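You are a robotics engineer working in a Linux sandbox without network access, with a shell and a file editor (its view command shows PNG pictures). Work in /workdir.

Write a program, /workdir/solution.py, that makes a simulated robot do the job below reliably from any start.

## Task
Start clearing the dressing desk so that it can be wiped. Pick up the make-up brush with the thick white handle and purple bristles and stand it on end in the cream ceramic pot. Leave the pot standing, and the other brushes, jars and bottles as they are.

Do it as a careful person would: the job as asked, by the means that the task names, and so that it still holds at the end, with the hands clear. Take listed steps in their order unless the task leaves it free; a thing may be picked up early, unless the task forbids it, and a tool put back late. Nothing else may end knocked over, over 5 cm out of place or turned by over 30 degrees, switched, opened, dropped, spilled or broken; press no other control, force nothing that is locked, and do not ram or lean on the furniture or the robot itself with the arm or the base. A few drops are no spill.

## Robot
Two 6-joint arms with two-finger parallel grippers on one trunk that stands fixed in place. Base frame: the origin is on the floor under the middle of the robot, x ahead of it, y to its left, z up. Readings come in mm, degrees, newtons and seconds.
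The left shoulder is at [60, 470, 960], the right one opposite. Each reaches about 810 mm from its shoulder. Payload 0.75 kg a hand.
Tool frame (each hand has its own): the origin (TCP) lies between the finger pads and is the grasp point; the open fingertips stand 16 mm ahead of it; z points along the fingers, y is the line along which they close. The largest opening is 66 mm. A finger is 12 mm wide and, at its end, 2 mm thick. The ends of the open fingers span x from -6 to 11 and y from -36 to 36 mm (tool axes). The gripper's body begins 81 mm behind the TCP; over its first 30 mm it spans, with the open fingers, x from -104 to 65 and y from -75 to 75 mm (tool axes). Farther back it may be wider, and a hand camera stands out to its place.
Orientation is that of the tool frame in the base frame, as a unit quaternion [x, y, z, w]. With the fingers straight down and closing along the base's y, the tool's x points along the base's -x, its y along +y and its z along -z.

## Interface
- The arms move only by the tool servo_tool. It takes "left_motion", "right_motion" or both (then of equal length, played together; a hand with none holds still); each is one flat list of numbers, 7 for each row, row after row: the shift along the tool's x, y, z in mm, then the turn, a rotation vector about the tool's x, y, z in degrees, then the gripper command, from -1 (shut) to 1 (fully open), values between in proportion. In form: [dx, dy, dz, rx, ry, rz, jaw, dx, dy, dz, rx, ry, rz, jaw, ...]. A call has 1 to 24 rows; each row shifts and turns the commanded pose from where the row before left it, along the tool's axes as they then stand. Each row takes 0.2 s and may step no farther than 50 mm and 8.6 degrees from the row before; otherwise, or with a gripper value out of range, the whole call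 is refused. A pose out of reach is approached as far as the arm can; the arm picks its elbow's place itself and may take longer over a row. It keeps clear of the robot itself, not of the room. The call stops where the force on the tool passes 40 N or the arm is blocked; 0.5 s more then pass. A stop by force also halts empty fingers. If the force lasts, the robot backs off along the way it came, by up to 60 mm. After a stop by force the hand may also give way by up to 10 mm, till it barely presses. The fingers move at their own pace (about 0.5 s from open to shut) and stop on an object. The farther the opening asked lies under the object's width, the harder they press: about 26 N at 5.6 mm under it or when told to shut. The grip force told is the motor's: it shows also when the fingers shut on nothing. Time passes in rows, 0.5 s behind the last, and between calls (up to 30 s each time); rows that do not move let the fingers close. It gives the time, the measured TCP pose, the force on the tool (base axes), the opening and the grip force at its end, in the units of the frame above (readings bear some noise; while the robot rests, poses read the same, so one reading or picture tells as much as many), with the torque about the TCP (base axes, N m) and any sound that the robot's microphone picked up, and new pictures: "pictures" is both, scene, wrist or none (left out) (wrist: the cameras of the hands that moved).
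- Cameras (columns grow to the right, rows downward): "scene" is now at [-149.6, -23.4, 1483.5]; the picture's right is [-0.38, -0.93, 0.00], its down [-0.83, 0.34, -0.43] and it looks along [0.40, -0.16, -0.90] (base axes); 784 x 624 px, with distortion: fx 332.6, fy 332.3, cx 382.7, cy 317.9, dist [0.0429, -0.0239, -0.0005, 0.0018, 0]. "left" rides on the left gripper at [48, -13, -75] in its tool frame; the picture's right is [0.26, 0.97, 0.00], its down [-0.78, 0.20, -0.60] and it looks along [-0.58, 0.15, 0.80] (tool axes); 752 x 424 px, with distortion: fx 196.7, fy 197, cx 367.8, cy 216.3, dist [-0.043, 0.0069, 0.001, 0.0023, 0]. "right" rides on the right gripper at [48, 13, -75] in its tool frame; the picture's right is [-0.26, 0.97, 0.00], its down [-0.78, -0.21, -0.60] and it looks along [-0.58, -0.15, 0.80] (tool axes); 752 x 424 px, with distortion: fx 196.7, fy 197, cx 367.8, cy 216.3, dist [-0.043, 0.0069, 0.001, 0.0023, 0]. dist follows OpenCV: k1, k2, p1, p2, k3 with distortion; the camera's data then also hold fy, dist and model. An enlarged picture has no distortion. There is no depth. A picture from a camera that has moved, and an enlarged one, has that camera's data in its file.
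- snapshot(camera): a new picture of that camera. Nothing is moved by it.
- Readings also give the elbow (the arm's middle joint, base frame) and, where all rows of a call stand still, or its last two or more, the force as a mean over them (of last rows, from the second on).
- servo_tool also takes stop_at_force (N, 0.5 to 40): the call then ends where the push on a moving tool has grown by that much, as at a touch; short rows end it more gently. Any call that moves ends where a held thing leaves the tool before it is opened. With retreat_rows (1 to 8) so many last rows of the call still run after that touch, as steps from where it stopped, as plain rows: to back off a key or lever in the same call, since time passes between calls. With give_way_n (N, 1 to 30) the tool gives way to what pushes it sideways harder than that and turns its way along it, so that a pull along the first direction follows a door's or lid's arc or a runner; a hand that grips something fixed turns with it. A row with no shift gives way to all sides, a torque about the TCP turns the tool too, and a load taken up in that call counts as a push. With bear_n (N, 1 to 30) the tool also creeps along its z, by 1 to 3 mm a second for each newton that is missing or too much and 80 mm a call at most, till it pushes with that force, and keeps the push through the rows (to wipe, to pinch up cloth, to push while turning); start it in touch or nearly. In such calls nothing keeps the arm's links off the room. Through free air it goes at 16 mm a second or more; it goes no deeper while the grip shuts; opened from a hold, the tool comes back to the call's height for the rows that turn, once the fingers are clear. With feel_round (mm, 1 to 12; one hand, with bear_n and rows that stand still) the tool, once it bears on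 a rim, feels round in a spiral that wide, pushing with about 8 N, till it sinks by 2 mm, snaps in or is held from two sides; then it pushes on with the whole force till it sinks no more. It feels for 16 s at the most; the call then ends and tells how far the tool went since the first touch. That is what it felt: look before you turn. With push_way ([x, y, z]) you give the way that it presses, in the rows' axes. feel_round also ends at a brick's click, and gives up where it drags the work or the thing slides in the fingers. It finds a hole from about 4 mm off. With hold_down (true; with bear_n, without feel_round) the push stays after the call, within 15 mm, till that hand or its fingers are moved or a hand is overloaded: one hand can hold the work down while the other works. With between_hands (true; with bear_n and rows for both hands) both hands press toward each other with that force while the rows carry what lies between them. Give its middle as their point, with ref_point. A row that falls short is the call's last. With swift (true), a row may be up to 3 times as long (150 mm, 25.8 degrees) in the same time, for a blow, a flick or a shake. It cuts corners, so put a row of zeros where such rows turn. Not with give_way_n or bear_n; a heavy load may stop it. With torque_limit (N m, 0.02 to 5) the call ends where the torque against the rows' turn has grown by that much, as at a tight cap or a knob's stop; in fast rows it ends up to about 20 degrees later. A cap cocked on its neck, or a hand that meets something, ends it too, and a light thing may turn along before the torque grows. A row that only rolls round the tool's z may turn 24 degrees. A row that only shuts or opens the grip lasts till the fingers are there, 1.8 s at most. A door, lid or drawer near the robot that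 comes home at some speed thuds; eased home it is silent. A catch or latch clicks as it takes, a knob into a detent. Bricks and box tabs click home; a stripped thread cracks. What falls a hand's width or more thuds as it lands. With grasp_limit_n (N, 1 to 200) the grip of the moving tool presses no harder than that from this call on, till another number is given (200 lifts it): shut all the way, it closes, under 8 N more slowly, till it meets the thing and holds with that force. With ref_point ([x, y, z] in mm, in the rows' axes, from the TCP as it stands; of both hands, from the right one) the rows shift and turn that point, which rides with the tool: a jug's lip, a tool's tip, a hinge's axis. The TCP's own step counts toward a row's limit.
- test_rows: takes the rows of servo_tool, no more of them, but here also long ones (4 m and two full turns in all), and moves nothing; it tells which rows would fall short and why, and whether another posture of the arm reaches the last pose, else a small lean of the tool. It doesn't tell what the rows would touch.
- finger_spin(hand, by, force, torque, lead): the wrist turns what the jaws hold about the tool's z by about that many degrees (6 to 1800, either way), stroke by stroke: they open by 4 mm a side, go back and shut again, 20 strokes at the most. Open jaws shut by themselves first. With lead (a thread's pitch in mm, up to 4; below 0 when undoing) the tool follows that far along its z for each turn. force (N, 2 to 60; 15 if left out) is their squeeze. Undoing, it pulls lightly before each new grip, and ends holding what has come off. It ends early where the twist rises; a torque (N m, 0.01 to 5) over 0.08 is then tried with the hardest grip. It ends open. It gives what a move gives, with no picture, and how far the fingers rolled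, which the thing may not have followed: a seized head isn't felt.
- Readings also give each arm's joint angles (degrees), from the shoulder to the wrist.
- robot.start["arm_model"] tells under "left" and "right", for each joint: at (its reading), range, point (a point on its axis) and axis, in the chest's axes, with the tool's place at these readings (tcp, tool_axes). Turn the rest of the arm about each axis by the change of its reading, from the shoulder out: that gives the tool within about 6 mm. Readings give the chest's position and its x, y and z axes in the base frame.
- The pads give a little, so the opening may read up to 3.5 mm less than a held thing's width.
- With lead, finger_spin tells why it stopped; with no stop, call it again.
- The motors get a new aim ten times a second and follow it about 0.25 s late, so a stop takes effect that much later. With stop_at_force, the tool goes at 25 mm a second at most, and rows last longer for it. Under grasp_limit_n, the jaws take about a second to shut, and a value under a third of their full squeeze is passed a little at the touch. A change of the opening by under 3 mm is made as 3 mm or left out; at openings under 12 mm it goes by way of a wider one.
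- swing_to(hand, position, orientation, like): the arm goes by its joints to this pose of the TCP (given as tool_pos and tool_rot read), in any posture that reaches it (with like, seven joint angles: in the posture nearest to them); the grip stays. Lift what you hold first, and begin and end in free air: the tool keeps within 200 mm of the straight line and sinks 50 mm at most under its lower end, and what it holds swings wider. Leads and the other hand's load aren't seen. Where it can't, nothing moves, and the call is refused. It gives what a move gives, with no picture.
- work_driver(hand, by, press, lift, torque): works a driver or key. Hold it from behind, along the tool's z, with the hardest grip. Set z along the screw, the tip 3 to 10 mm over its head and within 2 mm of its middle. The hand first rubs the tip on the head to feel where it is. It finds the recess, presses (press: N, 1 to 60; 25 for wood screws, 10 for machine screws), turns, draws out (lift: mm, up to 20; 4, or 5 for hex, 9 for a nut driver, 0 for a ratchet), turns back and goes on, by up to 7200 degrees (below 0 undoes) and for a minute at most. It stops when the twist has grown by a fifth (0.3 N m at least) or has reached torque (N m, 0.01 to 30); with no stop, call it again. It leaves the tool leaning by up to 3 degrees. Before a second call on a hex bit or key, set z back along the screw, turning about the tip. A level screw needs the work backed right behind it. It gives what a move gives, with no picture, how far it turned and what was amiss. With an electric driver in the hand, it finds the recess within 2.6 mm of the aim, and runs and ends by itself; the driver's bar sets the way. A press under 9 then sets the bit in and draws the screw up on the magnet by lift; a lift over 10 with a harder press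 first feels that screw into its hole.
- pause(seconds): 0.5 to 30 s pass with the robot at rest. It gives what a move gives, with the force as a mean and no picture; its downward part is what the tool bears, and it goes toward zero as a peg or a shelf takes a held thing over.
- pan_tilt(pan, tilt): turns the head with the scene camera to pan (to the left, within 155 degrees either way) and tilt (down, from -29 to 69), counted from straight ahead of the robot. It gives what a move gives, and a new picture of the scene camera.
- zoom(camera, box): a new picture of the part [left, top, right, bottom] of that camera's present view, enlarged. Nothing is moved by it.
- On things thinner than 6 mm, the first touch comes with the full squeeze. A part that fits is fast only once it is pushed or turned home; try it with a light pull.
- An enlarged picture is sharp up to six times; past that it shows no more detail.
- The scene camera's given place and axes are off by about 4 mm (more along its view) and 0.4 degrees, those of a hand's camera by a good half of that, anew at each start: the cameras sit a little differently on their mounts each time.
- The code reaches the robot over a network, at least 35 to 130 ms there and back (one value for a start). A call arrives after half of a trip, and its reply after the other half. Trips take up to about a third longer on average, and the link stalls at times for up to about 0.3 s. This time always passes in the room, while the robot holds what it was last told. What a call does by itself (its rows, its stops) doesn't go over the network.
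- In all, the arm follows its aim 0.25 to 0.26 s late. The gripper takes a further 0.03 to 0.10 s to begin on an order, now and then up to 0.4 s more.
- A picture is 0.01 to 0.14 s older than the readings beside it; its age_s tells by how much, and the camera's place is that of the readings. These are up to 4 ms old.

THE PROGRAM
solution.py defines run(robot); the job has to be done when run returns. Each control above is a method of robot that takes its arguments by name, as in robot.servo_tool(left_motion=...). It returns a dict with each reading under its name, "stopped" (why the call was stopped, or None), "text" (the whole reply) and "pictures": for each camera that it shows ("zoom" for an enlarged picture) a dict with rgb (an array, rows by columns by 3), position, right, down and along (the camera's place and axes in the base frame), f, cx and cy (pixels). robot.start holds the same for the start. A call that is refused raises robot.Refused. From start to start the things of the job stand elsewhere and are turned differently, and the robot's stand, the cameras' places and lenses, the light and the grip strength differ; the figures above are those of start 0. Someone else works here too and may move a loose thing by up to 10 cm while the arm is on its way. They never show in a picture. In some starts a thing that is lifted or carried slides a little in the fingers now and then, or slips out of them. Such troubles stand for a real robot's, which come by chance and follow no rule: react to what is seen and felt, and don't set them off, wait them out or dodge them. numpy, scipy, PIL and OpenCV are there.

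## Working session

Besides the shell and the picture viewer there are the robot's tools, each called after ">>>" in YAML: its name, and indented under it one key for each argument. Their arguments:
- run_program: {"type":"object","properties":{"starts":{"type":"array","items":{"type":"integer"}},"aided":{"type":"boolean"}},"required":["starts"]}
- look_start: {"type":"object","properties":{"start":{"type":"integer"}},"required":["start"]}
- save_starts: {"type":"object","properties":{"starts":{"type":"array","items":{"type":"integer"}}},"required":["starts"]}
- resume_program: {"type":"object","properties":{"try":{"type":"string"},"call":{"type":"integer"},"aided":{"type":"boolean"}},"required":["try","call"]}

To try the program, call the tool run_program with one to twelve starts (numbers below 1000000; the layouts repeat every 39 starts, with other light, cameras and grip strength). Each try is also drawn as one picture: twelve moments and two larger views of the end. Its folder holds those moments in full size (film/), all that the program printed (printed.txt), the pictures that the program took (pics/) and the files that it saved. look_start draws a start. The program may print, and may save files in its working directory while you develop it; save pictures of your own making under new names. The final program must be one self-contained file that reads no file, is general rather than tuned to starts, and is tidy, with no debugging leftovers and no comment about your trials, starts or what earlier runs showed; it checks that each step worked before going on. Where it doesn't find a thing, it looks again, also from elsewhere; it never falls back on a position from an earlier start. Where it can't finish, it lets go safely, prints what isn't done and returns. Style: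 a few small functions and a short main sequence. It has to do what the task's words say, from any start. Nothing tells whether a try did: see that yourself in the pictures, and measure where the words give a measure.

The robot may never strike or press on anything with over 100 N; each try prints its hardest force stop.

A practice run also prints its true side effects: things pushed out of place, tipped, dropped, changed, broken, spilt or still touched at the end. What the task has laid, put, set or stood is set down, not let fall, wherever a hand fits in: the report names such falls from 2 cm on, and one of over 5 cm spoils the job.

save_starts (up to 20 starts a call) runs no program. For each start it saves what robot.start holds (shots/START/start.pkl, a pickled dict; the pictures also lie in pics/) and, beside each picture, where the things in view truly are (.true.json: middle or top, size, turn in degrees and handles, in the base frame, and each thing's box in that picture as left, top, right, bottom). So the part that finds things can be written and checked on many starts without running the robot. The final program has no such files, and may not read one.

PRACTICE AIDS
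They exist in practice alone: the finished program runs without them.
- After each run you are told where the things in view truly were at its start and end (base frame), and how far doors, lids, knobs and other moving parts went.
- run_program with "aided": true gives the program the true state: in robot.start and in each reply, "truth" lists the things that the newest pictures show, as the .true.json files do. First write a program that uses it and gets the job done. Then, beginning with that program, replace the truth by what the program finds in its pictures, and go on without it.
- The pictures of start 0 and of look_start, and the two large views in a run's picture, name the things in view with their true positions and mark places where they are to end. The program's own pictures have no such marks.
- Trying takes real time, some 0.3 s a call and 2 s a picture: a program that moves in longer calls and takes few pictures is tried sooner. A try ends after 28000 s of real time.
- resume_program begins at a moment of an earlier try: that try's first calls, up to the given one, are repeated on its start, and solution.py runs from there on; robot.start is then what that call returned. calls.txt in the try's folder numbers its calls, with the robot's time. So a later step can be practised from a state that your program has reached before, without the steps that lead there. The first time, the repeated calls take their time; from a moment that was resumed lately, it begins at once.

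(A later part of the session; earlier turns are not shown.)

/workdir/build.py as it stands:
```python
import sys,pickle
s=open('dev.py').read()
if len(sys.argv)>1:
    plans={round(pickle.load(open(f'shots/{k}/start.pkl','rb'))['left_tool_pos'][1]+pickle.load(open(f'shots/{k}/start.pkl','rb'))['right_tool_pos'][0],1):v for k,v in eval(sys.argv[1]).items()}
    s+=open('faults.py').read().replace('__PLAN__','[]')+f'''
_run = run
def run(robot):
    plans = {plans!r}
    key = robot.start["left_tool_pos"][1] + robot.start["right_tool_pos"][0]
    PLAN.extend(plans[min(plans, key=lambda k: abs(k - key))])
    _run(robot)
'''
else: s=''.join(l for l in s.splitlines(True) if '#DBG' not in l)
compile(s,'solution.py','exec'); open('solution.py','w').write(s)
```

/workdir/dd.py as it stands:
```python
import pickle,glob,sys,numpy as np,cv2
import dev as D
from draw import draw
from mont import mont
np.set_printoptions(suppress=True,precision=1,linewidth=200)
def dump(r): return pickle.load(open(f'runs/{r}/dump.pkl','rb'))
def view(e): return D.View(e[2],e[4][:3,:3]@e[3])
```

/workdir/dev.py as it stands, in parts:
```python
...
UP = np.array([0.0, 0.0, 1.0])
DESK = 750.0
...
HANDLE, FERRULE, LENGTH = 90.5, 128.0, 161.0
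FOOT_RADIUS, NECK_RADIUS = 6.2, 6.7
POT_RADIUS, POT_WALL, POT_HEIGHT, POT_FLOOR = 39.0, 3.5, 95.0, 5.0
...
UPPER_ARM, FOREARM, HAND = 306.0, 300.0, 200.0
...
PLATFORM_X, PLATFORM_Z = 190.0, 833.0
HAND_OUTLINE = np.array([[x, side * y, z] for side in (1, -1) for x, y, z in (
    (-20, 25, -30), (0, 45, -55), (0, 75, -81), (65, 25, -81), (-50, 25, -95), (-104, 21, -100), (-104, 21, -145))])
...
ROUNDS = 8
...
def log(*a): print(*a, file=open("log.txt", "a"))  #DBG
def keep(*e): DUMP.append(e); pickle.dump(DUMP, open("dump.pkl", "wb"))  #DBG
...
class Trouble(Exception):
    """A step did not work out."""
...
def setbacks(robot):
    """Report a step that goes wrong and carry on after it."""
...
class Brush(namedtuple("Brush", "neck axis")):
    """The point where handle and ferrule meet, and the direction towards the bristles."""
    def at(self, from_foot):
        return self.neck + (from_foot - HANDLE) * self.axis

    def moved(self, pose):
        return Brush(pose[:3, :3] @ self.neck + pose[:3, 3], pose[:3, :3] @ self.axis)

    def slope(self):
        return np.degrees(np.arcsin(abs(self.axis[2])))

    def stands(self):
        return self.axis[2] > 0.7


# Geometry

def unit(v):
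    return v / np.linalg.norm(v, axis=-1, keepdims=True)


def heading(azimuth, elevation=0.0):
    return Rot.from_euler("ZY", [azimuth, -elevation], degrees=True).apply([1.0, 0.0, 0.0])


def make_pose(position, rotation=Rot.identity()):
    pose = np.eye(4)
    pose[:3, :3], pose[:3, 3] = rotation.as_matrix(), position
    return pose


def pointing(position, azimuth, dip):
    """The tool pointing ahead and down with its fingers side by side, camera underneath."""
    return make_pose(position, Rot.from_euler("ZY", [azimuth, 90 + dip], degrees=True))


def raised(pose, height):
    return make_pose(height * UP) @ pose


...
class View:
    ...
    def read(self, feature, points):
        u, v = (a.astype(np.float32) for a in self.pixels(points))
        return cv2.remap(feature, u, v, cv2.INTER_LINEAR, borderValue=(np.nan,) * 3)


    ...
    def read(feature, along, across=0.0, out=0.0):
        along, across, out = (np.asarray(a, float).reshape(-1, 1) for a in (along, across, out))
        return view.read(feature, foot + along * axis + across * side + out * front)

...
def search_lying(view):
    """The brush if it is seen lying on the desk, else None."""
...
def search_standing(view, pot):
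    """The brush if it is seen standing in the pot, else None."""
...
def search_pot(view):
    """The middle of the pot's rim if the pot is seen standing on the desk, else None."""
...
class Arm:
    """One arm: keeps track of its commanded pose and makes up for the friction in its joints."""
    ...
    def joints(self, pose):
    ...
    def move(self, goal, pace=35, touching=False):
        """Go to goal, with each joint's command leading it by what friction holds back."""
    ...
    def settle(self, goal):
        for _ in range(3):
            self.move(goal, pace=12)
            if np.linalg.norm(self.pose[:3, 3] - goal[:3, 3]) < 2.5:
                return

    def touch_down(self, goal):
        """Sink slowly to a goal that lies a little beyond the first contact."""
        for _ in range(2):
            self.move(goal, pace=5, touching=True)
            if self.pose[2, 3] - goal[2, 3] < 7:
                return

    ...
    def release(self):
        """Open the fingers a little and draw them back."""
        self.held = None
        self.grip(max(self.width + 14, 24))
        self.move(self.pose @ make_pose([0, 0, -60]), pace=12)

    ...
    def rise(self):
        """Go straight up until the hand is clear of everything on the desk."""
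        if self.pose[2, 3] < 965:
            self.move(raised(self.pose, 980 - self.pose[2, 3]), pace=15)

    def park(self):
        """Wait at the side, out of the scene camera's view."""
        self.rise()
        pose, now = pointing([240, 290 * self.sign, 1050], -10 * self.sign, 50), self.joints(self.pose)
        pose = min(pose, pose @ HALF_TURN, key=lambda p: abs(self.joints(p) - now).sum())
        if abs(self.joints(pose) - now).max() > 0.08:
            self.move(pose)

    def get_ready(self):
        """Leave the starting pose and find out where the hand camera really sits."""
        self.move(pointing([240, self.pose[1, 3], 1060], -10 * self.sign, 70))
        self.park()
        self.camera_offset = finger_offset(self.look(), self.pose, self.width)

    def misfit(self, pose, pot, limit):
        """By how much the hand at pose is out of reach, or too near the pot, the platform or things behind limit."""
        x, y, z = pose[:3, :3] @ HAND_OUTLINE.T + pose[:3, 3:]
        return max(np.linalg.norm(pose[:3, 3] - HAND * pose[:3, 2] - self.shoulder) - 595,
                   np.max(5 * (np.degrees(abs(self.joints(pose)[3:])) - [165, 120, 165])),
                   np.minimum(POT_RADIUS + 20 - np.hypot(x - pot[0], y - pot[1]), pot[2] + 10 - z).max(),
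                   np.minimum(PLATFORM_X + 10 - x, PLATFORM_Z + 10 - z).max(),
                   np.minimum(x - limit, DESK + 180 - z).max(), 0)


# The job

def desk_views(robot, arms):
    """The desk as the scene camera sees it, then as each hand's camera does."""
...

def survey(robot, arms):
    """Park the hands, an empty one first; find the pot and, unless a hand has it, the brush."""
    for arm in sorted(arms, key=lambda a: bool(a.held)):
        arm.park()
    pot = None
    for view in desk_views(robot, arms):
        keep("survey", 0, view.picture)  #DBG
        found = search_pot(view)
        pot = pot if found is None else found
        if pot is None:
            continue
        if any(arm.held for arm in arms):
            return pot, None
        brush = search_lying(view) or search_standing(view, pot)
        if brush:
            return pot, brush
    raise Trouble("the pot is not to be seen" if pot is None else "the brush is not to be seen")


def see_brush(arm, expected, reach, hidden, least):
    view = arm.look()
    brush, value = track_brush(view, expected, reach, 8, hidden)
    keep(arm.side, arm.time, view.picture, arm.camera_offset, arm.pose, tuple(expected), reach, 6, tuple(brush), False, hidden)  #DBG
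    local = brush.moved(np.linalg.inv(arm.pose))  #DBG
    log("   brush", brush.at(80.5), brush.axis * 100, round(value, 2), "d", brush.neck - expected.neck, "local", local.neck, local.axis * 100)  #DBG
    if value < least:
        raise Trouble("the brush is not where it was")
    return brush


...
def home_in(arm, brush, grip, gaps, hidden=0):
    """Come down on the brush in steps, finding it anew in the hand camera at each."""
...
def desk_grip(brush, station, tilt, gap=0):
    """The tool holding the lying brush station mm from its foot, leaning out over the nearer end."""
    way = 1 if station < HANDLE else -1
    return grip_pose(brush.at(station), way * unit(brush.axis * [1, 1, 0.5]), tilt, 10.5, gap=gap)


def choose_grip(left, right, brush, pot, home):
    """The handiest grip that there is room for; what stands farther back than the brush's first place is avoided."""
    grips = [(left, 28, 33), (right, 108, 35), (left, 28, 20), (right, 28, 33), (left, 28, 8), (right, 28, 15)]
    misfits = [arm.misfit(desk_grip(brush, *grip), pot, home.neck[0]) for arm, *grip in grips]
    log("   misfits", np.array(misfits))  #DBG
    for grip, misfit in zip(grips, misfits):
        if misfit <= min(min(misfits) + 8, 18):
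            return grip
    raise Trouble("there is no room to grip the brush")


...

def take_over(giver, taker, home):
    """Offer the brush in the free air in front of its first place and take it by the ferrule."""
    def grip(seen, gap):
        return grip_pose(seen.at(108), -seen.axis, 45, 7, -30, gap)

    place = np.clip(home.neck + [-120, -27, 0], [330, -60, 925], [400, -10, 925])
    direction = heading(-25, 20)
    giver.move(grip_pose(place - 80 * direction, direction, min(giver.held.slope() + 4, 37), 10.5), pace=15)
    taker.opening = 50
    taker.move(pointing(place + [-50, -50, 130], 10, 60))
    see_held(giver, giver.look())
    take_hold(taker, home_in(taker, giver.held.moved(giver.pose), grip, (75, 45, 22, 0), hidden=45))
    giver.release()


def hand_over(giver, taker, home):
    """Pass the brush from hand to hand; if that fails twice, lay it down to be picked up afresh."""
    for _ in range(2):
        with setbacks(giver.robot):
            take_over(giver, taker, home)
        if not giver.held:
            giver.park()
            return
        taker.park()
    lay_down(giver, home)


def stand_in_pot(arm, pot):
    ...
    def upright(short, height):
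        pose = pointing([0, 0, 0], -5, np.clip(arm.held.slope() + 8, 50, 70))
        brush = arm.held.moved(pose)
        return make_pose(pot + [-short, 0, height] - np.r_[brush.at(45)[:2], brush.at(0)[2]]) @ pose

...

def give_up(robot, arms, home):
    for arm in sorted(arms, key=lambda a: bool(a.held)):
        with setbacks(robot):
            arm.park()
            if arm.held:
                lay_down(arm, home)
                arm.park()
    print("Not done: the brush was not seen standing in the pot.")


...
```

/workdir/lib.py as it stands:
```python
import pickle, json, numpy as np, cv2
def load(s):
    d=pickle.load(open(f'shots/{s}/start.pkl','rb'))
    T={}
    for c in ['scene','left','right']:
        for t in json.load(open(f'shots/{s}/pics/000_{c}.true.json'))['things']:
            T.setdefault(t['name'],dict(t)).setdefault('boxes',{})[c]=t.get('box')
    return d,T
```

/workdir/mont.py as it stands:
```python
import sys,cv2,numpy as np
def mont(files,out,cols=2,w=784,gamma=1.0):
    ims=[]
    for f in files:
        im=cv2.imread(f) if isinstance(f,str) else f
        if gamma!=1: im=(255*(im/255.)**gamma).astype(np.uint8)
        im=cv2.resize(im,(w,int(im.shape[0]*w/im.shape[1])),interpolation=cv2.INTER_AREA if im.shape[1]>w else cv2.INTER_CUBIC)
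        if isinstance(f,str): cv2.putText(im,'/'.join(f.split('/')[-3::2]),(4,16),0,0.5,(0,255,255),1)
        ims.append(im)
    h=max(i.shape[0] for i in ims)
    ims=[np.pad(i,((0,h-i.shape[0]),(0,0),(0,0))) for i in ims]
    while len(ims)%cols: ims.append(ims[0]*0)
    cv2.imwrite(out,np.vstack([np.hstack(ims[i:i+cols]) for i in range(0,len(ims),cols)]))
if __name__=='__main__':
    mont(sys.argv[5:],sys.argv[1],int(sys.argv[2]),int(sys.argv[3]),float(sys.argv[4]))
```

```bash
cd /workdir && python3 - <<'EOF'
s=open('dev.py').read()
def rep(a,b,n=1):
    global s
    assert s.count(a)==n,(s.count(a),a)
    s=s.replace(a,b)
def between(a,b,new):
    global s
    i=s.index(a); j=s.index(b,i) if b else len(s)
    s=s[:i]+new+s[j:]
rep('''        return self.axis[2] > 0.7
''','''        return self.axis[2] > 0.7


class Layout:
    """What has been seen of the desk: the middle of the pot's rim and the brush as it lay first."""

    pot = home = None

    def in_front(self):
        """A place for the brush between its first one and the robot, within reach of both arms."""
        neck = np.clip(self.home.neck[:2] + [-120, -27], [330, -60], [400, -10])
        return Brush(np.r_[neck, DESK + NECK_RADIUS], heading(-25))
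''')
between("    def misfit(self","\n\n# The job",'''    def misfit(self, pose, layout):
        """How far the hand at pose is out of reach, or too near the pot, the platform or the back of the desk."""
        x, y, z = pose[:3, :3] @ HAND_OUTLINE.T + pose[:3, 3:]
        pot, back = layout.pot, layout.home.neck[0]
        return max(2 * (np.linalg.norm(pose[:3, 3] - HAND * pose[:3, 2] - self.shoulder) - 597),
                   np.max(5 * (np.degrees(abs(self.joints(pose)[3:])) - [165, 120, 165])),
                   np.minimum(POT_RADIUS + 20 - np.hypot(x - pot[0], y - pot[1]), pot[2] + 10 - z).max(),
                   np.minimum(PLATFORM_X + 10 - x, PLATFORM_Z + 10 - z).max(),
                   np.minimum(x - back, DESK + 180 - z).max(), 0)
''')
between("def survey(robot, arms):","def see_brush(",'''def survey(robot, arms, layout):
    """Park the hands, an empty one first; find the pot, and return the brush unless a hand has it."""
    for arm in sorted(arms, key=lambda a: bool(a.held)):
        arm.park()
    pot = None
    for view in desk_views(robot, arms):
        keep("survey", 0, view.picture)  #DBG
        pot = search_pot(view) if pot is None else pot
        if pot is None:
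            continue
        layout.pot = pot
        if any(arm.held for arm in arms):
            return None
        brush = search_lying(view) or search_standing(view, pot)
        if brush:
            layout.home = layout.home or brush
            return brush
    raise Trouble("the pot is not to be seen" if pot is None else "the brush is not to be seen")


''')
between("def choose_grip(","def take_over(",'''def choose_grip(grips, brush, layout):
    """The first of the grips (arm, station, tilt) that is about as roomy as the best; None if all are too tight."""
    misfits = [arm.misfit(desk_grip(brush, *grip), layout) for arm, *grip in grips]
    log("   misfits", np.array(misfits).round())  #DBG
    return next((grip for grip, misfit in zip(grips, misfits) if misfit <= min(min(misfits) + 8, 18)), None)


def pick_up(brush, arm, station, tilt):
    def grip(seen, gap):
        return desk_grip(seen, station, tilt, gap)

    arm.opening = 23
    arm.move(make_pose([-40, 80 * arm.sign, 0]) @ grip(brush, 220))
    brush = home_in(arm, brush, grip, (100, 40, 14))
    arm.touch_down(grip(brush, -1))
    take_hold(arm, brush.moved(make_pose((arm.pose[2, 3] - grip(brush, 0)[2, 3]) * UP)))
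    arm.move(raised(arm.pose, 20), pace=8)
    arm.move(make_pose([-25, 8 * arm.sign, 105]) @ arm.pose, pace=15)


def lay_down(arm, layout):
    """Lay the held brush on the desk, at its first place or in front of that, whichever leaves more room."""
    poses = [desk_grip(place, 15, min(arm.held.slope(), 35)) for place in (layout.in_front(), layout.home)]
    pose = min(poses, key=lambda p: arm.misfit(p, layout))
    arm.move(make_pose([-30, 20 * arm.sign, 150]) @ pose, pace=20)
    arm.settle(raised(pose, 40))
    arm.touch_down(pose)
    arm.release()


def fetch(left, right, brush, layout):
    """Take the brush by the handle with the left hand or by the ferrule with the right, or else lay it handier."""
    handy = [(left, 28, 33), (right, 108, 35), (left, 28, 20), (left, 28, 8), (right, 108, 20)]
    awkward = [(right, 28, 33), (right, 28, 15), (right, 28, 0), (left, 108, 33), (left, 108, 10)]
    grip = choose_grip(handy, brush, layout) or choose_grip(awkward, brush, layout)
    if not grip:
        raise Trouble("there is no room to grip the brush")
    pick_up(brush, *grip)
    if grip in awkward:
        lay_down(grip[0], layout)


''')
rep("def take_over(giver, taker, home):","def take_over(giver, taker, layout):")
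rep("Offer the brush in the free air in front of its first place and take it by the ferrule.","Offer the brush in the free air above the desk and take it by the ferrule.")
rep("    place = np.clip(home.neck + [-120, -27, 0], [330, -60, 925], [400, -10, 925])\n","    place = np.r_[layout.in_front().neck[:2], DESK + 175]\n")
rep("def hand_over(giver, taker, home):","def hand_over(giver, taker, layout):")
rep("take_over(giver, taker, home)","take_over(giver, taker, layout)")
rep("lay_down(giver, home)","lay_down(giver, layout)")
rep('''        pose = pointing([0, 0, 0], -5, np.clip(arm.held.slope() + 8, 50, 70))
''','''        dip = np.clip(arm.held.slope() + 8, 50, 70)
        pose = pointing([0, 0, 0], -5, dip if short else min(dip, arm.held.slope() + 15))
''')
between("def give_up(",None,'''def give_up(robot, arms, layout):
    for arm in sorted(arms, key=lambda a: bool(a.held)):
        with setbacks(robot):
            arm.park()
            if arm.held:
                lay_down(arm, layout)
                arm.park()
    print("Not done: the brush was not seen standing in the pot.")


def run(robot):
    left, right = arms = Arm(robot, "left"), Arm(robot, "right")
    layout = Layout()
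    for arm in (right, left):
        with setbacks(robot):
            arm.get_ready()
    for _ in range(ROUNDS):
        with setbacks(robot):
            brush = survey(robot, arms, layout)
            if brush and brush.stands():
                print("The brush stands in the pot.")
                return
            if brush:
                fetch(left, right, brush, layout)
            if left.held:
                hand_over(left, right, layout)
            if right.held:
                stand_in_pot(right, layout.pot)
    give_up(robot, arms, layout)
''')
open('dev.py','w').write(s)
EOF
cat > faults.py <<'EOF'


# ---- practice-only rehearsal of the recovery paths (never part of the final program) ----
PLAN = list(__PLAN__)
def _due(name):
    if PLAN and PLAN[0][0] == name:
        f = PLAN.pop(0); log("FAULT", f); return f
def _drop(arm):
    held, arm.held = arm.held, None
    arm.grip(arm.width + 5); arm.grip(0); arm.held = held
def _put(arm, station, mid, az):
    way = heading(az) * (1 if station < HANDLE else -1)
    pose = desk_grip(Brush(mid + 10 * heading(az), heading(az)), station, min(arm.held.slope(), 35))
    arm.move(make_pose([-30, 20 * arm.sign, 150]) @ pose, pace=20); arm.settle(raised(pose, 40)); arm.touch_down(pose); arm.release(); arm.park()
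_pick_up, _see_held, _stand, _survey, _take_hold = pick_up, see_held, stand_in_pot, survey, take_hold
def pick_up(brush, arm, *a):
    _pick_up(brush, arm, *a)
    if _due("lift"): _drop(arm)
def see_held(arm, view):
    _see_held(arm, view)
    if _due("offer" if arm.side == "left" else "carry"): _drop(arm)
def take_hold(arm, brush):
    if arm.side == "right" and _due("refuse"): raise Trouble("staged")
    _take_hold(arm, brush)
def stand_in_pot(arm, pot):
    if _due("taken"): _drop(arm); arm.rise(); arm.move(raised(arm.pose, 5))
    f = _due("reverse")
    if f:
        _put(arm, 108, LAY[0].home.at(80) + [f[1], f[2], 0], f[3]); return
    f = _due("pot")
    _stand(arm, pot + ([f[1], f[2], 0] if f else 0))
LAY = []
def survey(robot, arms, layout):
    LAY.append(layout)
    brush = _survey(robot, arms, layout)
    f = brush and _due("move")
    if f:
        arm = arms[f[5]]
        _pick_up(brush, arm, 28, f[4])
        _put(arm, 28, brush.at(80) + [f[1], f[2], 0], f[3])
    return brush
EOF
cat > t13.py <<'EOF'
from dd import *
from lib import load
D.log=lambda *a:print(*a[1:],end=' ')
class R: pass
r=R(); r.start,T=load(2); A=L,Rr=D.Arm(r,'left'),D.Arm(r,'right')
handy = [(L, 28, 33), (Rr, 108, 35), (L, 28, 20), (L, 28, 8), (Rr, 108, 20)]
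awkward = [(Rr, 28, 33), (Rr, 28, 15), (Rr, 28, 0), (L, 108, 33), (L, 108, 10)]
for k,plan in eval(sys.argv[1]).items():
  for f in plan:
    if f[0] not in('move','reverse'): continue
    d,T=load(k); B=np.array(T['blush brush']['centre']); lay=D.Layout(); lay.pot=np.array(T['brush pot']['centre'])+[0,0,47]
    lay.home=D.Brush(B+10*D.heading(-20),D.heading(-20)); ax=D.heading(f[3]); b=D.Brush(B+[f[1],f[2],0]+10*ax,ax)
    if f[0]=='move': print(k,'prelude',[round(A[f[5]].misfit(D.desk_grip(c,28,f[4]),lay)) for c in (lay.home,b)],end=' ')
    else: print(k,'prelude',round(Rr.misfit(D.desk_grip(b,108,35),lay)),end=' ')
    pts=np.array([b.at(x) for x in range(0,161,10)]); print('clear',[round(np.linalg.norm((pts-o)[:,:2],axis=1).min()-rad) for o,rad in [(lay.pot,48),(B+[52,-60,0],33),(B+[-5,62,0],38),(B+[37,-139,0],30)]],end=' ')
    g=D.choose_grip(handy,b,lay) or D.choose_grip(awkward,b,lay); print(g and (g[0].side,g[1:]))
EOF
P='{31:[("move",-60,-50,-20,20,0),("pot",-70,60)],18:[("move",-95,-10,-55,33,0)],26:[("move",-120,-40,30,20,1)],27:[("reverse",-90,-35,170)],17:[("reverse",-100,-40,150),("carry",)],36:[("refuse",),("refuse",),("offer",)]}'; echo "$P" > plan.txt; python3 t13.py "$P"
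```

```text
31 prelude [0, 16] clear [45, 8, 86, 36] [ 26. 107.  16.   0.  94.] ('left', (28, 8))
18 prelude [0, 0] clear [24, 70, 77, 77] [ 0. 30. 34. 46. 17.] ('left', (28, 33))
26 prelude [0, 0] clear [52, 86, 39, 134] [213.  95. 195. 184.  38.] [  0.   0.   0. 211. 184.] ('right', (28, 33))
27 prelude 14 clear [49, 31, 72, 72] [311.  14. 245. 181.   0.] ('right', (108, 20))
17 prelude 0 clear [72, 52, 98, 59] [507.   0. 428. 350.   0.] ('right', (108, 35))
```

```bash
cd /workdir && python3 build.py "$(cat plan.txt)"
```

```text
(no output)
```

>>> run_program:
  starts: [31]

```text
start 31: the program ran to its end; ended at 117 s after 91 calls; force stops 0; side effects: none; picture: runs/015_start31/film.png
truly, at the start (base frame, mm): blush brush middle [431.0, 21.0, 757.0], turned 160.0 degrees; brush pot middle [361.0, -124.0, 798.0], turned -47.0 degrees; toner cap middle [468.0, -117.0, 903.0], turned -90.0 degrees; tissue pack middle [506.0, -362.0, 1144.0], turned -89.0 degrees; lotion pump middle [483.0, -39.0, 907.0], slid to -0.0 (shut 0.0, open 9.0); face powder jar lid middle [426.0, 84.0, 791.0], turned -100.0 degrees; toner bottle middle [468.0, -117.0, 827.0], turned -90.0 degrees; eyeliner pen middle [291.0, 149.0, 754.0], turned -34.0 degrees; lip brush middle [345.0, 33.0, 753.0], turned 153.0 degrees; eyeliner pen cap middle [257.0, 169.0, 754.0], turned -30.0 degrees; face powder jar middle [426.0, 84.0, 769.0], turned -100.0 degrees; cleansing balm jar lid middle [448.0, 156.0, 790.0], turned -90.0 degrees; lotion pump bottle middle [481.0, -38.0, 822.0], turned -90.0 degrees; powder brush middle [368.0, 200.0, 757.0], turned 120.0 degrees; cleansing balm jar middle [448.0, 156.0, 767.0], turned -90.0 degrees; face cream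 jar lid middle [446.0, 230.0, 793.0], turned -70.0 degrees
truly, at the end (base frame, mm): blush brush middle [375.0, -123.0, 825.0], turned 147.0 degrees; brush pot middle [361.0, -124.0, 798.0], turned -47.0 degrees; tissue pack middle [506.0, -362.0, 1144.0], turned -89.0 degrees; lip liner middle [321.0, 290.0, 754.0], turned -173.0 degrees; lip balm middle [349.0, 335.0, 757.0], turned -174.0 degrees; lip liner cap middle [354.0, 295.0, 754.0], turned -172.0 degrees; foundation cap middle [442.0, 283.0, 804.0], turned -84.0 degrees; toner cap middle [468.0, -117.0, 903.0], turned -90.0 degrees; eyeliner pen cap middle [257.0, 169.0, 754.0], turned -30.0 degrees; lip balm cap middle [373.0, 339.0, 757.0], turned -169.0 degrees; eyeliner brush middle [354.0, 383.0, 753.0], turned -37.0 degrees; eyebrow brush middle [399.0, 319.0, 756.0], turned -85.0 degrees; face cream jar lid middle [446.0, 230.0, 793.0], turned -70.0 degrees; eyeliner pen middle [291.0, 149.0, 754.0], turned -34.0 degrees; foundation bottle middle [442.0, 283.0, 777.0], turned -84.0 degrees; eyeshadow brush middle [392.0, 385.0, 755.0], turned 157.0 degrees
truly, parts that move: lotion pump slides from 0 (shut) to 9 (open) mm: -0 at the start, -0 to -0 on the way, -0 at the end
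Setback: the brush is not where it was
Setback: the pot is not where it was
The brush stands in the pot.
```

>>> run_program:
  starts: [18,26,27,17,36]

```text
start 18: the program ran to its end; ended at 101 s after 72 calls; force stops 0; side effects: none; picture: runs/016_start18/film.png
truly, at the start (base frame, mm): blush brush middle [481.0, -79.0, 757.0], turned 160.0 degrees; brush pot middle [411.0, -223.0, 798.0], turned -6.0 degrees; eyeliner pen cap middle [307.0, 69.0, 754.0], turned -30.0 degrees; eyeliner pen middle [341.0, 49.0, 754.0], turned -34.0 degrees; face powder jar lid middle [476.0, -16.0, 791.0], turned -100.0 degrees; lotion pump middle [533.0, -139.0, 907.0], slid to -0.0 (shut 0.0, open 9.0); lip brush middle [395.0, -67.0, 753.0], turned 153.0 degrees; tissue pack middle [556.0, -462.0, 1144.0], turned -89.0 degrees; toner cap middle [518.0, -217.0, 903.0], turned -90.0 degrees; powder brush middle [418.0, 100.0, 757.0], turned 120.0 degrees; cleansing balm jar lid middle [498.0, 56.0, 790.0], turned -90.0 degrees; face powder jar middle [476.0, -16.0, 769.0], turned -100.0 degrees; face cream jar lid middle [496.0, 130.0, 793.0], turned -70.0 degrees; cleansing balm jar middle [498.0, 56.0, 767.0], turned -90.0 degrees; lip liner middle [371.0, 190.0, 754.0], turned -173.0 degrees; foundation cap middle [492.0, 183.0, 804.0], turned -84.0 degrees
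truly, at the end (base frame, mm): blush brush middle [426.0, -223.0, 825.0], turned 169.0 degrees; brush pot middle [411.0, -223.0, 798.0], turned -6.0 degrees; toner cap middle [518.0, -217.0, 903.0], turned -90.0 degrees; eyeliner brush middle [404.0, 283.0, 753.0], turned -37.0 degrees; lip balm middle [399.0, 235.0, 757.0], turned -174.0 degrees; lip liner middle [371.0, 190.0, 754.0], turned -173.0 degrees; eyebrow pencil cap middle [405.0, 377.0, 755.0], turned 54.0 degrees; lip balm cap middle [423.0, 239.0, 757.0], turned -169.0 degrees; lip liner cap middle [404.0, 195.0, 754.0], turned -172.0 degrees; eyebrow pencil middle [432.0, 362.0, 755.0], turned 58.0 degrees; eyeshadow brush middle [442.0, 285.0, 755.0], turned 157.0 degrees; eyebrow brush middle [449.0, 219.0, 756.0], turned -85.0 degrees; foundation cap middle [492.0, 183.0, 804.0], turned -84.0 degrees; lotion pump middle [533.0, -139.0, 907.0], slid to -0.0 (shut 0.0, open 9.0); tissue pack middle [556.0, -462.0, 1144.0], turned -89.0 degrees; toner bottle middle [518.0, -217.0, 827.0], turned -90.0 degrees
truly, parts that move: lotion pump slides from 0 (shut) to 9 (open) mm: -0 at the start, -0 to -0 on the way, -0 at the end
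Setback: the brush is not where it was
The brush stands in the pot.

start 26: the program ran to its end; ended at 164 s after 119 calls; force stops 0; side effects: none; picture: runs/016_start26/film.png
truly, at the start (base frame, mm): blush brush middle [531.0, -78.0, 757.0], turned 160.0 degrees; brush pot middle [468.0, -201.0, 798.0], turned -142.0 degrees; toner cap middle [568.0, -217.0, 903.0], turned -90.0 degrees; lotion pump middle [583.0, -138.0, 907.0], slid to -0.0 (shut 0.0, open 9.0); eyeliner pen cap middle [357.0, 69.0, 754.0], turned -30.0 degrees; eyeliner pen middle [391.0, 49.0, 754.0], turned -34.0 degrees; toner bottle middle [568.0, -217.0, 827.0], turned -90.0 degrees; tissue pack middle [606.0, -462.0, 1144.0], turned -89.0 degrees; lip liner middle [421.0, 190.0, 754.0], turned -173.0 degrees; powder brush middle [468.0, 100.0, 757.0], turned 120.0 degrees; lotion pump bottle middle [581.0, -138.0, 822.0], turned -90.0 degrees; face powder jar lid middle [526.0, -16.0, 791.0], turned -100.0 degrees; lip liner cap middle [454.0, 195.0, 754.0], turned -172.0 degrees; face cream jar lid middle [546.0, 130.0, 793.0], turned -70.0 degrees; cleansing balm jar lid middle [548.0, 57.0, 790.0], turned -90.0 degrees; lip brush middle [445.0, -67.0, 753.0], turned 153.0 degrees
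truly, at the end (base frame, mm): blush brush middle [468.0, -205.0, 836.0], turned 140.0 degrees; brush pot middle [468.0, -201.0, 798.0], turned -142.0 degrees; lip liner middle [421.0, 190.0, 754.0], turned -173.0 degrees; eyeliner brush middle [454.0, 283.0, 753.0], turned -37.0 degrees; lip balm middle [449.0, 235.0, 757.0], turned -174.0 degrees; toner cap middle [568.0, -217.0, 903.0], turned -90.0 degrees; eyebrow pencil cap middle [455.0, 377.0, 755.0], turned 54.0 degrees; lip balm cap middle [473.0, 240.0, 757.0], turned -169.0 degrees; lip liner cap middle [454.0, 195.0, 754.0], turned -172.0 degrees; pencil drawer middle [350.0, 391.0, 691.0], slid to 68.0 (shut 0.0, open 190.0); eyebrow pencil middle [482.0, 362.0, 755.0], turned 58.0 degrees; eyeshadow brush middle [492.0, 285.0, 755.0], turned 157.0 degrees; eyebrow brush middle [499.0, 219.0, 756.0], turned -85.0 degrees; eyeliner pen cap middle [357.0, 69.0, 754.0], turned -30.0 degrees; lotion pump middle [582.0, -143.0, 907.0], slid to -0.0 (shut 0.0, open 9.0); foundation cap middle [542.0, 183.0, 804.0], turned -84.0 degrees
truly, parts that move: lotion pump slides from 0 (shut) to 9 (open) mm: -0 at the start, -0 to -0 on the way, -0 at the end; pencil drawer slides from 0 (shut) to 190 (open) mm: 68 at the start, 68 to 68 on the way, 68 at the end
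Setback: the brush is not where it was
The brush stands in the pot.

start 27: the program ran to its end; ended at 115 s after 86 calls; force stops 0; side effects: none; picture: runs/016_start27/film.png
truly, at the start (base frame, mm): blush brush middle [481.0, -29.0, 757.0], turned 160.0 degrees; brush pot middle [411.0, -166.0, 798.0], turned -126.0 degrees; face powder jar lid middle [476.0, 34.0, 791.0], turned -100.0 degrees; tissue pack middle [556.0, -412.0, 1144.0], turned -89.0 degrees; eyeliner pen middle [341.0, 99.0, 754.0], turned -34.0 degrees; toner cap middle [518.0, -167.0, 903.0], turned -90.0 degrees; lotion pump middle [533.0, -89.0, 907.0], slid to -0.0 (shut 0.0, open 9.0); eyeliner pen cap middle [307.0, 119.0, 754.0], turned -30.0 degrees; cleansing balm jar lid middle [498.0, 106.0, 790.0], turned -90.0 degrees; powder brush middle [418.0, 150.0, 757.0], turned 120.0 degrees; face powder jar middle [476.0, 34.0, 769.0], turned -100.0 degrees; face cream jar lid middle [496.0, 180.0, 793.0], turned -70.0 degrees; lip brush middle [395.0, -17.0, 753.0], turned 153.0 degrees; cleansing balm jar middle [498.0, 106.0, 767.0], turned -90.0 degrees; foundation cap middle [492.0, 233.0, 804.0], turned -84.0 degrees; face cream jar middle [496.0, 180.0, 770.0], turned -70.0 degrees
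truly, at the end (base frame, mm): blush brush middle [400.0, -168.0, 852.0], turned -175.0 degrees; brush pot middle [411.0, -165.0, 798.0], turned -128.0 degrees; lip liner middle [371.0, 240.0, 754.0], turned -173.0 degrees; lip balm middle [399.0, 285.0, 757.0], turned -174.0 degrees; eyeliner brush middle [404.0, 333.0, 753.0], turned -37.0 degrees; toner cap middle [518.0, -167.0, 903.0], turned -90.0 degrees; lip liner cap middle [404.0, 245.0, 754.0], turned -172.0 degrees; lip balm cap middle [423.0, 289.0, 757.0], turned -169.0 degrees; tissue pack middle [556.0, -412.0, 1144.0], turned -89.0 degrees; eyeliner pen cap middle [307.0, 119.0, 754.0], turned -30.0 degrees; eyebrow brush middle [449.0, 269.0, 756.0], turned -85.0 degrees; foundation cap middle [492.0, 233.0, 804.0], turned -84.0 degrees; eyebrow pencil cap middle [405.0, 427.0, 755.0], turned 54.0 degrees; eyeshadow brush middle [442.0, 335.0, 755.0], turned 157.0 degrees; eyebrow pencil middle [432.0, 412.0, 755.0], turned 58.0 degrees; eyeliner pen middle [341.0, 99.0, 754.0], turned -34.0 degrees
truly, parts that move: lotion pump slides from 0 (shut) to 9 (open) mm: -0 at the start, -0 to -0 on the way, -0 at the end
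The brush stands in the pot.

start 17: the program ran to its end; ended at 148 s after 98 calls; force stops 0; side effects: none; picture: runs/016_start17/film.png
truly, at the start (base frame, mm): blush brush middle [531.0, -79.0, 757.0], turned 160.0 degrees; brush pot middle [386.0, -231.0, 798.0], turned 56.0 degrees; toner cap middle [568.0, -217.0, 903.0], turned -90.0 degrees; tissue pack middle [606.0, -462.0, 1144.0], turned -89.0 degrees; eyeliner pen cap middle [357.0, 69.0, 754.0], turned -30.0 degrees; lotion pump middle [583.0, -139.0, 907.0], slid to -0.0 (shut 0.0, open 9.0); eyeliner pen middle [391.0, 49.0, 754.0], turned -34.0 degrees; toner bottle middle [568.0, -217.0, 827.0], turned -90.0 degrees; lip liner middle [421.0, 190.0, 754.0], turned -173.0 degrees; face powder jar lid middle [526.0, -16.0, 791.0], turned -100.0 degrees; powder brush middle [468.0, 99.0, 757.0], turned 120.0 degrees; lip brush middle [445.0, -67.0, 753.0], turned 153.0 degrees; cleansing balm jar lid middle [548.0, 56.0, 790.0], turned -90.0 degrees; face cream jar lid middle [546.0, 130.0, 793.0], turned -70.0 degrees; night cream tub middle [600.0, -400.0, 1365.0], turned -90.0 degrees; lip liner cap middle [454.0, 195.0, 754.0], turned -172.0 degrees
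truly, at the end (base frame, mm): blush brush middle [438.0, -364.0, 668.0], turned -89.0 degrees; brush pot middle [386.0, -231.0, 798.0], turned 56.0 degrees; lip liner middle [421.0, 190.0, 754.0], turned -173.0 degrees; lip balm middle [449.0, 235.0, 757.0], turned -174.0 degrees; eyeliner brush middle [454.0, 283.0, 753.0], turned -37.0 degrees; toner cap middle [568.0, -217.0, 903.0], turned -90.0 degrees; eyebrow pencil cap middle [455.0, 377.0, 755.0], turned 54.0 degrees; lip liner cap middle [454.0, 195.0, 754.0], turned -172.0 degrees; lip balm cap middle [473.0, 239.0, 757.0], turned -169.0 degrees; pencil drawer middle [350.0, 391.0, 691.0], slid to 68.0 (shut 0.0, open 190.0); eyeliner pen cap middle [357.0, 69.0, 754.0], turned -30.0 degrees; eyebrow pencil middle [482.0, 362.0, 755.0], turned 58.0 degrees; eyebrow brush middle [499.0, 219.0, 756.0], turned -85.0 degrees; eyeshadow brush middle [492.0, 285.0, 755.0], turned 157.0 degrees; lotion pump middle [583.0, -139.0, 907.0], slid to -0.0 (shut 0.0, open 9.0); foundation cap middle [542.0, 183.0, 804.0], turned -84.0 degrees
truly, parts that move: lotion pump slides from 0 (shut) to 9 (open) mm: -0 at the start, -0 to -0 on the way, -0 at the end; pencil drawer slides from 0 (shut) to 190 (open) mm: 68 at the start, 68 to 68 on the way, 68 at the end
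Setback: the brush slipped out of the fingers
Setback: the brush is not to be seen
Setback: the brush is not to be seen
The brush stands in the pot.

start 36: the program ran to its end; ended at 181 s after 140 calls; force stops 0; side effects: lotion tipped; lotion was pushed out of place; picture: runs/016_start36/film.png
truly, at the start (base frame, mm): blush brush middle [481.0, 21.0, 757.0], turned 160.0 degrees; brush pot middle [397.0, -120.0, 798.0], turned -89.0 degrees; toner cap middle [518.0, -117.0, 903.0], turned -90.0 degrees; eyeliner pen cap middle [307.0, 169.0, 754.0], turned -30.0 degrees; eyeliner pen middle [341.0, 149.0, 754.0], turned -34.0 degrees; tissue pack middle [556.0, -362.0, 1144.0], turned -89.0 degrees; lotion pump middle [533.0, -39.0, 907.0], slid to -0.0 (shut 0.0, open 9.0); face powder jar lid middle [476.0, 84.0, 791.0], turned -100.0 degrees; lip brush middle [395.0, 33.0, 753.0], turned 153.0 degrees; powder brush middle [418.0, 200.0, 757.0], turned 120.0 degrees; face powder jar middle [476.0, 84.0, 769.0], turned -100.0 degrees; cleansing balm jar lid middle [498.0, 156.0, 790.0], turned -90.0 degrees; toner bottle middle [518.0, -117.0, 827.0], turned -90.0 degrees; face cream jar lid middle [496.0, 230.0, 793.0], turned -70.0 degrees; lip liner middle [371.0, 290.0, 754.0], turned -173.0 degrees; cleansing balm jar middle [498.0, 156.0, 767.0], turned -90.0 degrees
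truly, at the end (base frame, mm): blush brush middle [410.0, -125.0, 825.0], turned -155.0 degrees; brush pot middle [397.0, -120.0, 798.0], turned -89.0 degrees; lip liner middle [371.0, 290.0, 754.0], turned -173.0 degrees; eyeliner pen cap middle [307.0, 169.0, 754.0], turned -30.0 degrees; lip balm middle [399.0, 335.0, 757.0], turned -174.0 degrees; lip liner cap middle [404.0, 295.0, 754.0], turned -172.0 degrees; tissue pack middle [556.0, -362.0, 1144.0], turned -89.0 degrees; eyeliner pen middle [341.0, 149.0, 754.0], turned -34.0 degrees; lip balm cap middle [423.0, 339.0, 757.0], turned -169.0 degrees; eyeliner brush middle [404.0, 383.0, 753.0], turned -37.0 degrees; foundation cap middle [492.0, 283.0, 804.0], turned -84.0 degrees; eyebrow brush middle [449.0, 319.0, 756.0], turned -85.0 degrees; toner cap middle [518.0, -117.0, 903.0], turned -90.0 degrees; face cream jar lid middle [496.0, 230.0, 793.0], turned -70.0 degrees; powder brush middle [418.0, 200.0, 757.0], turned 120.0 degrees; eyeshadow brush middle [442.0, 385.0, 755.0], turned 157.0 degrees
truly, parts that move: lotion pump slides from 0 (shut) to 9 (open) mm: -0 at the start, -0 to -0 on the way, -0 at the end
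Setback: staged
Setback: staged
Setback: the brush is not where it was
Setback: the brush slipped out of the fingers
The brush stands in the pot.
```

```bash
cd /workdir && python3 summ.py 015; python3 summ.py 016
```

```text
tart31  p80
    L91(430,16,az-20) <FAULT ('move', -60, -50, -20, 20, 0)> b92/7 b67/4 b64/2 z4 G11.9 <misfits [ 0. 152. 0. 0. 106.]> b35/30 <TROUBLE the brush is not where it was> p81
    L91(376,-30,az-19) <misfits [ 23. 112. 12. 0. 100.]> b81/4 b76/6 b73/1 z3 G12.0 H71(s24>22,t9>16) b81/23 b84/1 b83/1 b84/1 G13.5 <FAULT ('pot', -70, 60)> H87(s108>108,t44>48) P34(-45,44,43) <TROUBLE the pot is not where it was> p81 H89(s108>107,t48>49) P69(-57,-11,42) H86(s107>107,t49>48) P75(-46,4,26) P79(-9,-1,-66) p77 l64 s73
tart17  p78
    L90(509,-71,az-19) <misfits [ 0. 182. 2. 71. 120.]> b84/22 b82/1 b77/1 z4 G11.8 H70(s26>26,t32>33) b84/14 b84/2 b83/2 b83/2 G13.9 <FAULT ('reverse', -100, -40, 150)> p78
    L88(391,-87,az153) <misfits [400. 0. 324. 248. 0.]> b85/23 b90/4 b91/1 z2 G13.2 H79(s110>109,t36>40) <FAULT ('carry',)> G0.0 P62(-71,23,51) <TROUBLE the brush slipped out of the fingers> p79 l65 s53 l51 s56 l55 s55 <TROUBLE the brush is not to be seen> p79 l65 s53 l51 s32 l54 s54 <TROUBLE the brush is not to be seen> p79 l67 s55 l51 s62
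tart18  p72
    L89(481,-84,az-20) <FAULT ('move', -95, -10, -55, 33, 0)> b88/8 b82/3 b72/1 z3 G12.0 <misfits [ 0. 144. 0. 58. 106.]> b31/40 <TROUBLE the brush is not where it was> p72
    L93(387,-103,az-58) <misfits [36. 33. 56. 61. 17.]> b90/5 b85/4 b84/2 z13 G13.7 H75(s114>116,t22>34) P58(-67,-5,26) H76(s116>116,t34>33) P57(-57,2,26) P52(-8,-9,-62) p70 l58 s75
tart26  p70
    L88(541,-74,az-19) <FAULT ('move', -120, -40, 30, 20, 1)> b91/10 b77/4 b66/2 z4 G12.0 <misfits [ 0. 234. 43. 113. 170.]> b36/30 <TROUBLE the brush is not where it was> p70
    L87(439,-123,az26) <misfits [214. 126. 206. 203. 61.]> <misfits [ 0. 0. 1. 278. 236.]> b90/20 b90/8 b84/4 z2 G12.0 p70
    L88(544,-78,az-21) <misfits [ 0. 226. 46. 119. 164.]> b88/20 b86/3 b72/2 z4 G11.8 H73(s24>24,t33>35) b79/7 b80/4 b81/2 b82/5 G13.7 H83(s112>114,t44>37) P69(-74,-6,37) H82(s114>113,t37>43) P58(-41,1,26) P57(2,1,-59) p66 l57 s75
tart27  p74
    L89(483,-33,az-20) <misfits [ 0. 176. 0. 0. 120.]> b84/14 b83/3 b70/2 z4 G11.9 H76(s27>26,t32>36) b84/17 b86/2 b85/1 b86/3 G13.3 <FAULT ('reverse', -90, -35, 170)> p75
    L89(390,-60,az172) <misfits [298. 16. 233. 171. 0.]> b83/8 b82/3 b80/2 z2 G13.6 H79(s109>108,t25>32) P49(-58,9,43) H80(s109>109,t32>32) P52(-56,0,27) P57(-20,1,-66) p61 l68 s84
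tart36  p77
    L88(481,16,az-20) <misfits [ 0. 229. 0. 0. 178.]> b78/17 b84/5 b68/4 z2 G12.1 H72(s28>29,t36>39) b79/27 b83/3 b83/1 b81/1 <FAULT ('refuse',)> <TROUBLE staged> H72(s29>29,t39>38) b81/27 b84/4 b82/1 b79/1 <FAULT ('refuse',)> <TROUBLE staged> p77
    L92(459,2,az-26) <misfits [ 0. 152. 0. 0. 109.]> b86/17 b92/5 b77/4 z7 G11.7 H73(s27>28,t36>37) <FAULT ('offer',)> G0.0 b49/29 <TROUBLE the brush is not where it was> <TROUBLE the brush slipped out of the fingers> p77
    L87(290,-36,az-53) <misfits [49. 42. 19. 0. 25.]> b88/15 b75/3 b69/1 z3 G12.1 H68(s25>28,t7>6) b83/28 b84/5 b86/1 b87/0 G14.3 H78(s110>110,t42>38) P65(-86,11,36) H80(s110>111,t38>38) P54(-48,6,27) P57(-8,-6,-62) p76 l63 s70
```

```bash
cd /workdir && grep -n -A14 "FAULT ('refuse',)" runs/016_start36/log.txt | tail -16 | cut -c1-130; ls runs/016_start36/film; python3 - <<'EOF'
from dd import *
ims=[]
for r in ('016_start36','016_start27','016_start17'):
    S=[e for e in dump(r) if e[0]=='survey']
    print(r,len(S),[e[2]['rgb'].shape for e in S])
    for k in {'016_start36':(0,1,2),'016_start27':(1,2),'016_start17':(2,)}[r]:
        im=S[k][2]['rgb']; ims.append(cv2.resize(im,(700,int(700*im.shape[0]/im.shape[1]))))
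h=max(i.shape[0] for i in ims); ims=[np.pad(i,((0,h-i.shape[0]),(0,0),(0,0))) for i in ims]
cv2.imwrite('pics/m1.png',np.vstack([np.hstack(ims[i:i+2]) for i in (0,2,4)])[:,:,::-1])
EOF
```

```text
--
49:FAULT ('refuse',)
50-TROUBLE staged
51- 59.5 right [355.3 -35.1 971.9] err [ 1.4  0.2 -8.1] [ 0.7  0.2 -0. ] lag [0.11, -2.03, -0.44, 0.04, 0.17, 0.36] w 50.0 F [-0.8
52- 62.3 right [ 238.6 -291.7 1055.6] err [-1.4 -1.7  5.6] [-0.9 -0.4  1.4] lag [0.03, -0.73, 0.69, -0.35, 0.02, -0.2] w 50.0 F [5
53- 64.7 left  [382.   60.6 914.3] err [ 0.1 -0.5  0.7] [ 0.   0.1 -0.2] lag [0.23, -1.57, -0.5, -0.3, -0.26, 0.59] w 12.1 F [-0.1
54- 67.4 left  [413.5  41.2 804.3] err [1.6 0.1 0.7] [ 0.1  0.2 -0.5] lag [0.14, 0.63, -0.41, -0.04, -0.32, 0.33] w 12.1 F [-7.8, 
55- 69.8 left  [414.   37.4 771.2] err [ 2.1 -3.7  7.6] [-0.4  0.8  0. ] lag [0.05, 1.24, -0.13, 0.03, -0.38, -0.2] w 12.1 F [-8.5
56- 70.8 left  [414.9  37.5 771.1] err [ 3.  -3.6  7.5] [-0.7  0.8 -0.7] lag [0.02, 1.83, 0.78, -0.14, -0.05, 0.02] w 12.1 F [0.2,
57- 73.0 left  [414.7  37.5 770.9] grip 26.1 26.0 0.1
58- 74.9 left  [382.   50.  817.9] err [-0.1 -0.2 -1.8] [ 0.  -0.   0.4] lag [-0.19, -1.81, 0.5, -0.37, 0.21, 0.33] w 26.0 F [7.8,
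59- 77.7 left  [381.2  49.7 981.2] err [-0.8 -0.3  1.2] [-0.   0.  -0.2] lag [0.28, -1.7, -0.43, -0.36, 0.06, 0.63] w 26.0 F [-0.5
60- 80.1 left  [ 238.8  291.8 1054. ] err [-1.2  1.8  4. ] [-1.   0.7 -0.5] lag [0.01, -0.3, 0.15, -0.03, 0.33, 0.08] w 26.0 F [4.
61-   potsearch [ 396.3 -124.1  845. ] 0.77
62-   lying [459.3   1.8 756.7] [ 90.2 -43.2   0. ] 0.92
63-   misfits [  0. 152.   0.   0. 109.]
00_0s.png
01_15s.png
02_26s.png
03_44s.png
04_62s.png
05_80s.png
06_88s.png
07_105s.png
08_126s.png
09_149s.png
10_167s.png
11_181s.png
016_start36 4 [(630, 784, 3), (630, 784, 3), (630, 784, 3), (630, 784, 3)]
016_start27 3 [(630, 784, 3), (630, 784, 3), (630, 784, 3)]
016_start17 10 [(630, 784, 3), (630, 784, 3), (630, 784, 3), (424, 752, 3), (424, 752, 3), (630, 784, 3), (424, 752, 3), (424, 752, 3), (630, 784, 3), (424, 752, 3)]
```

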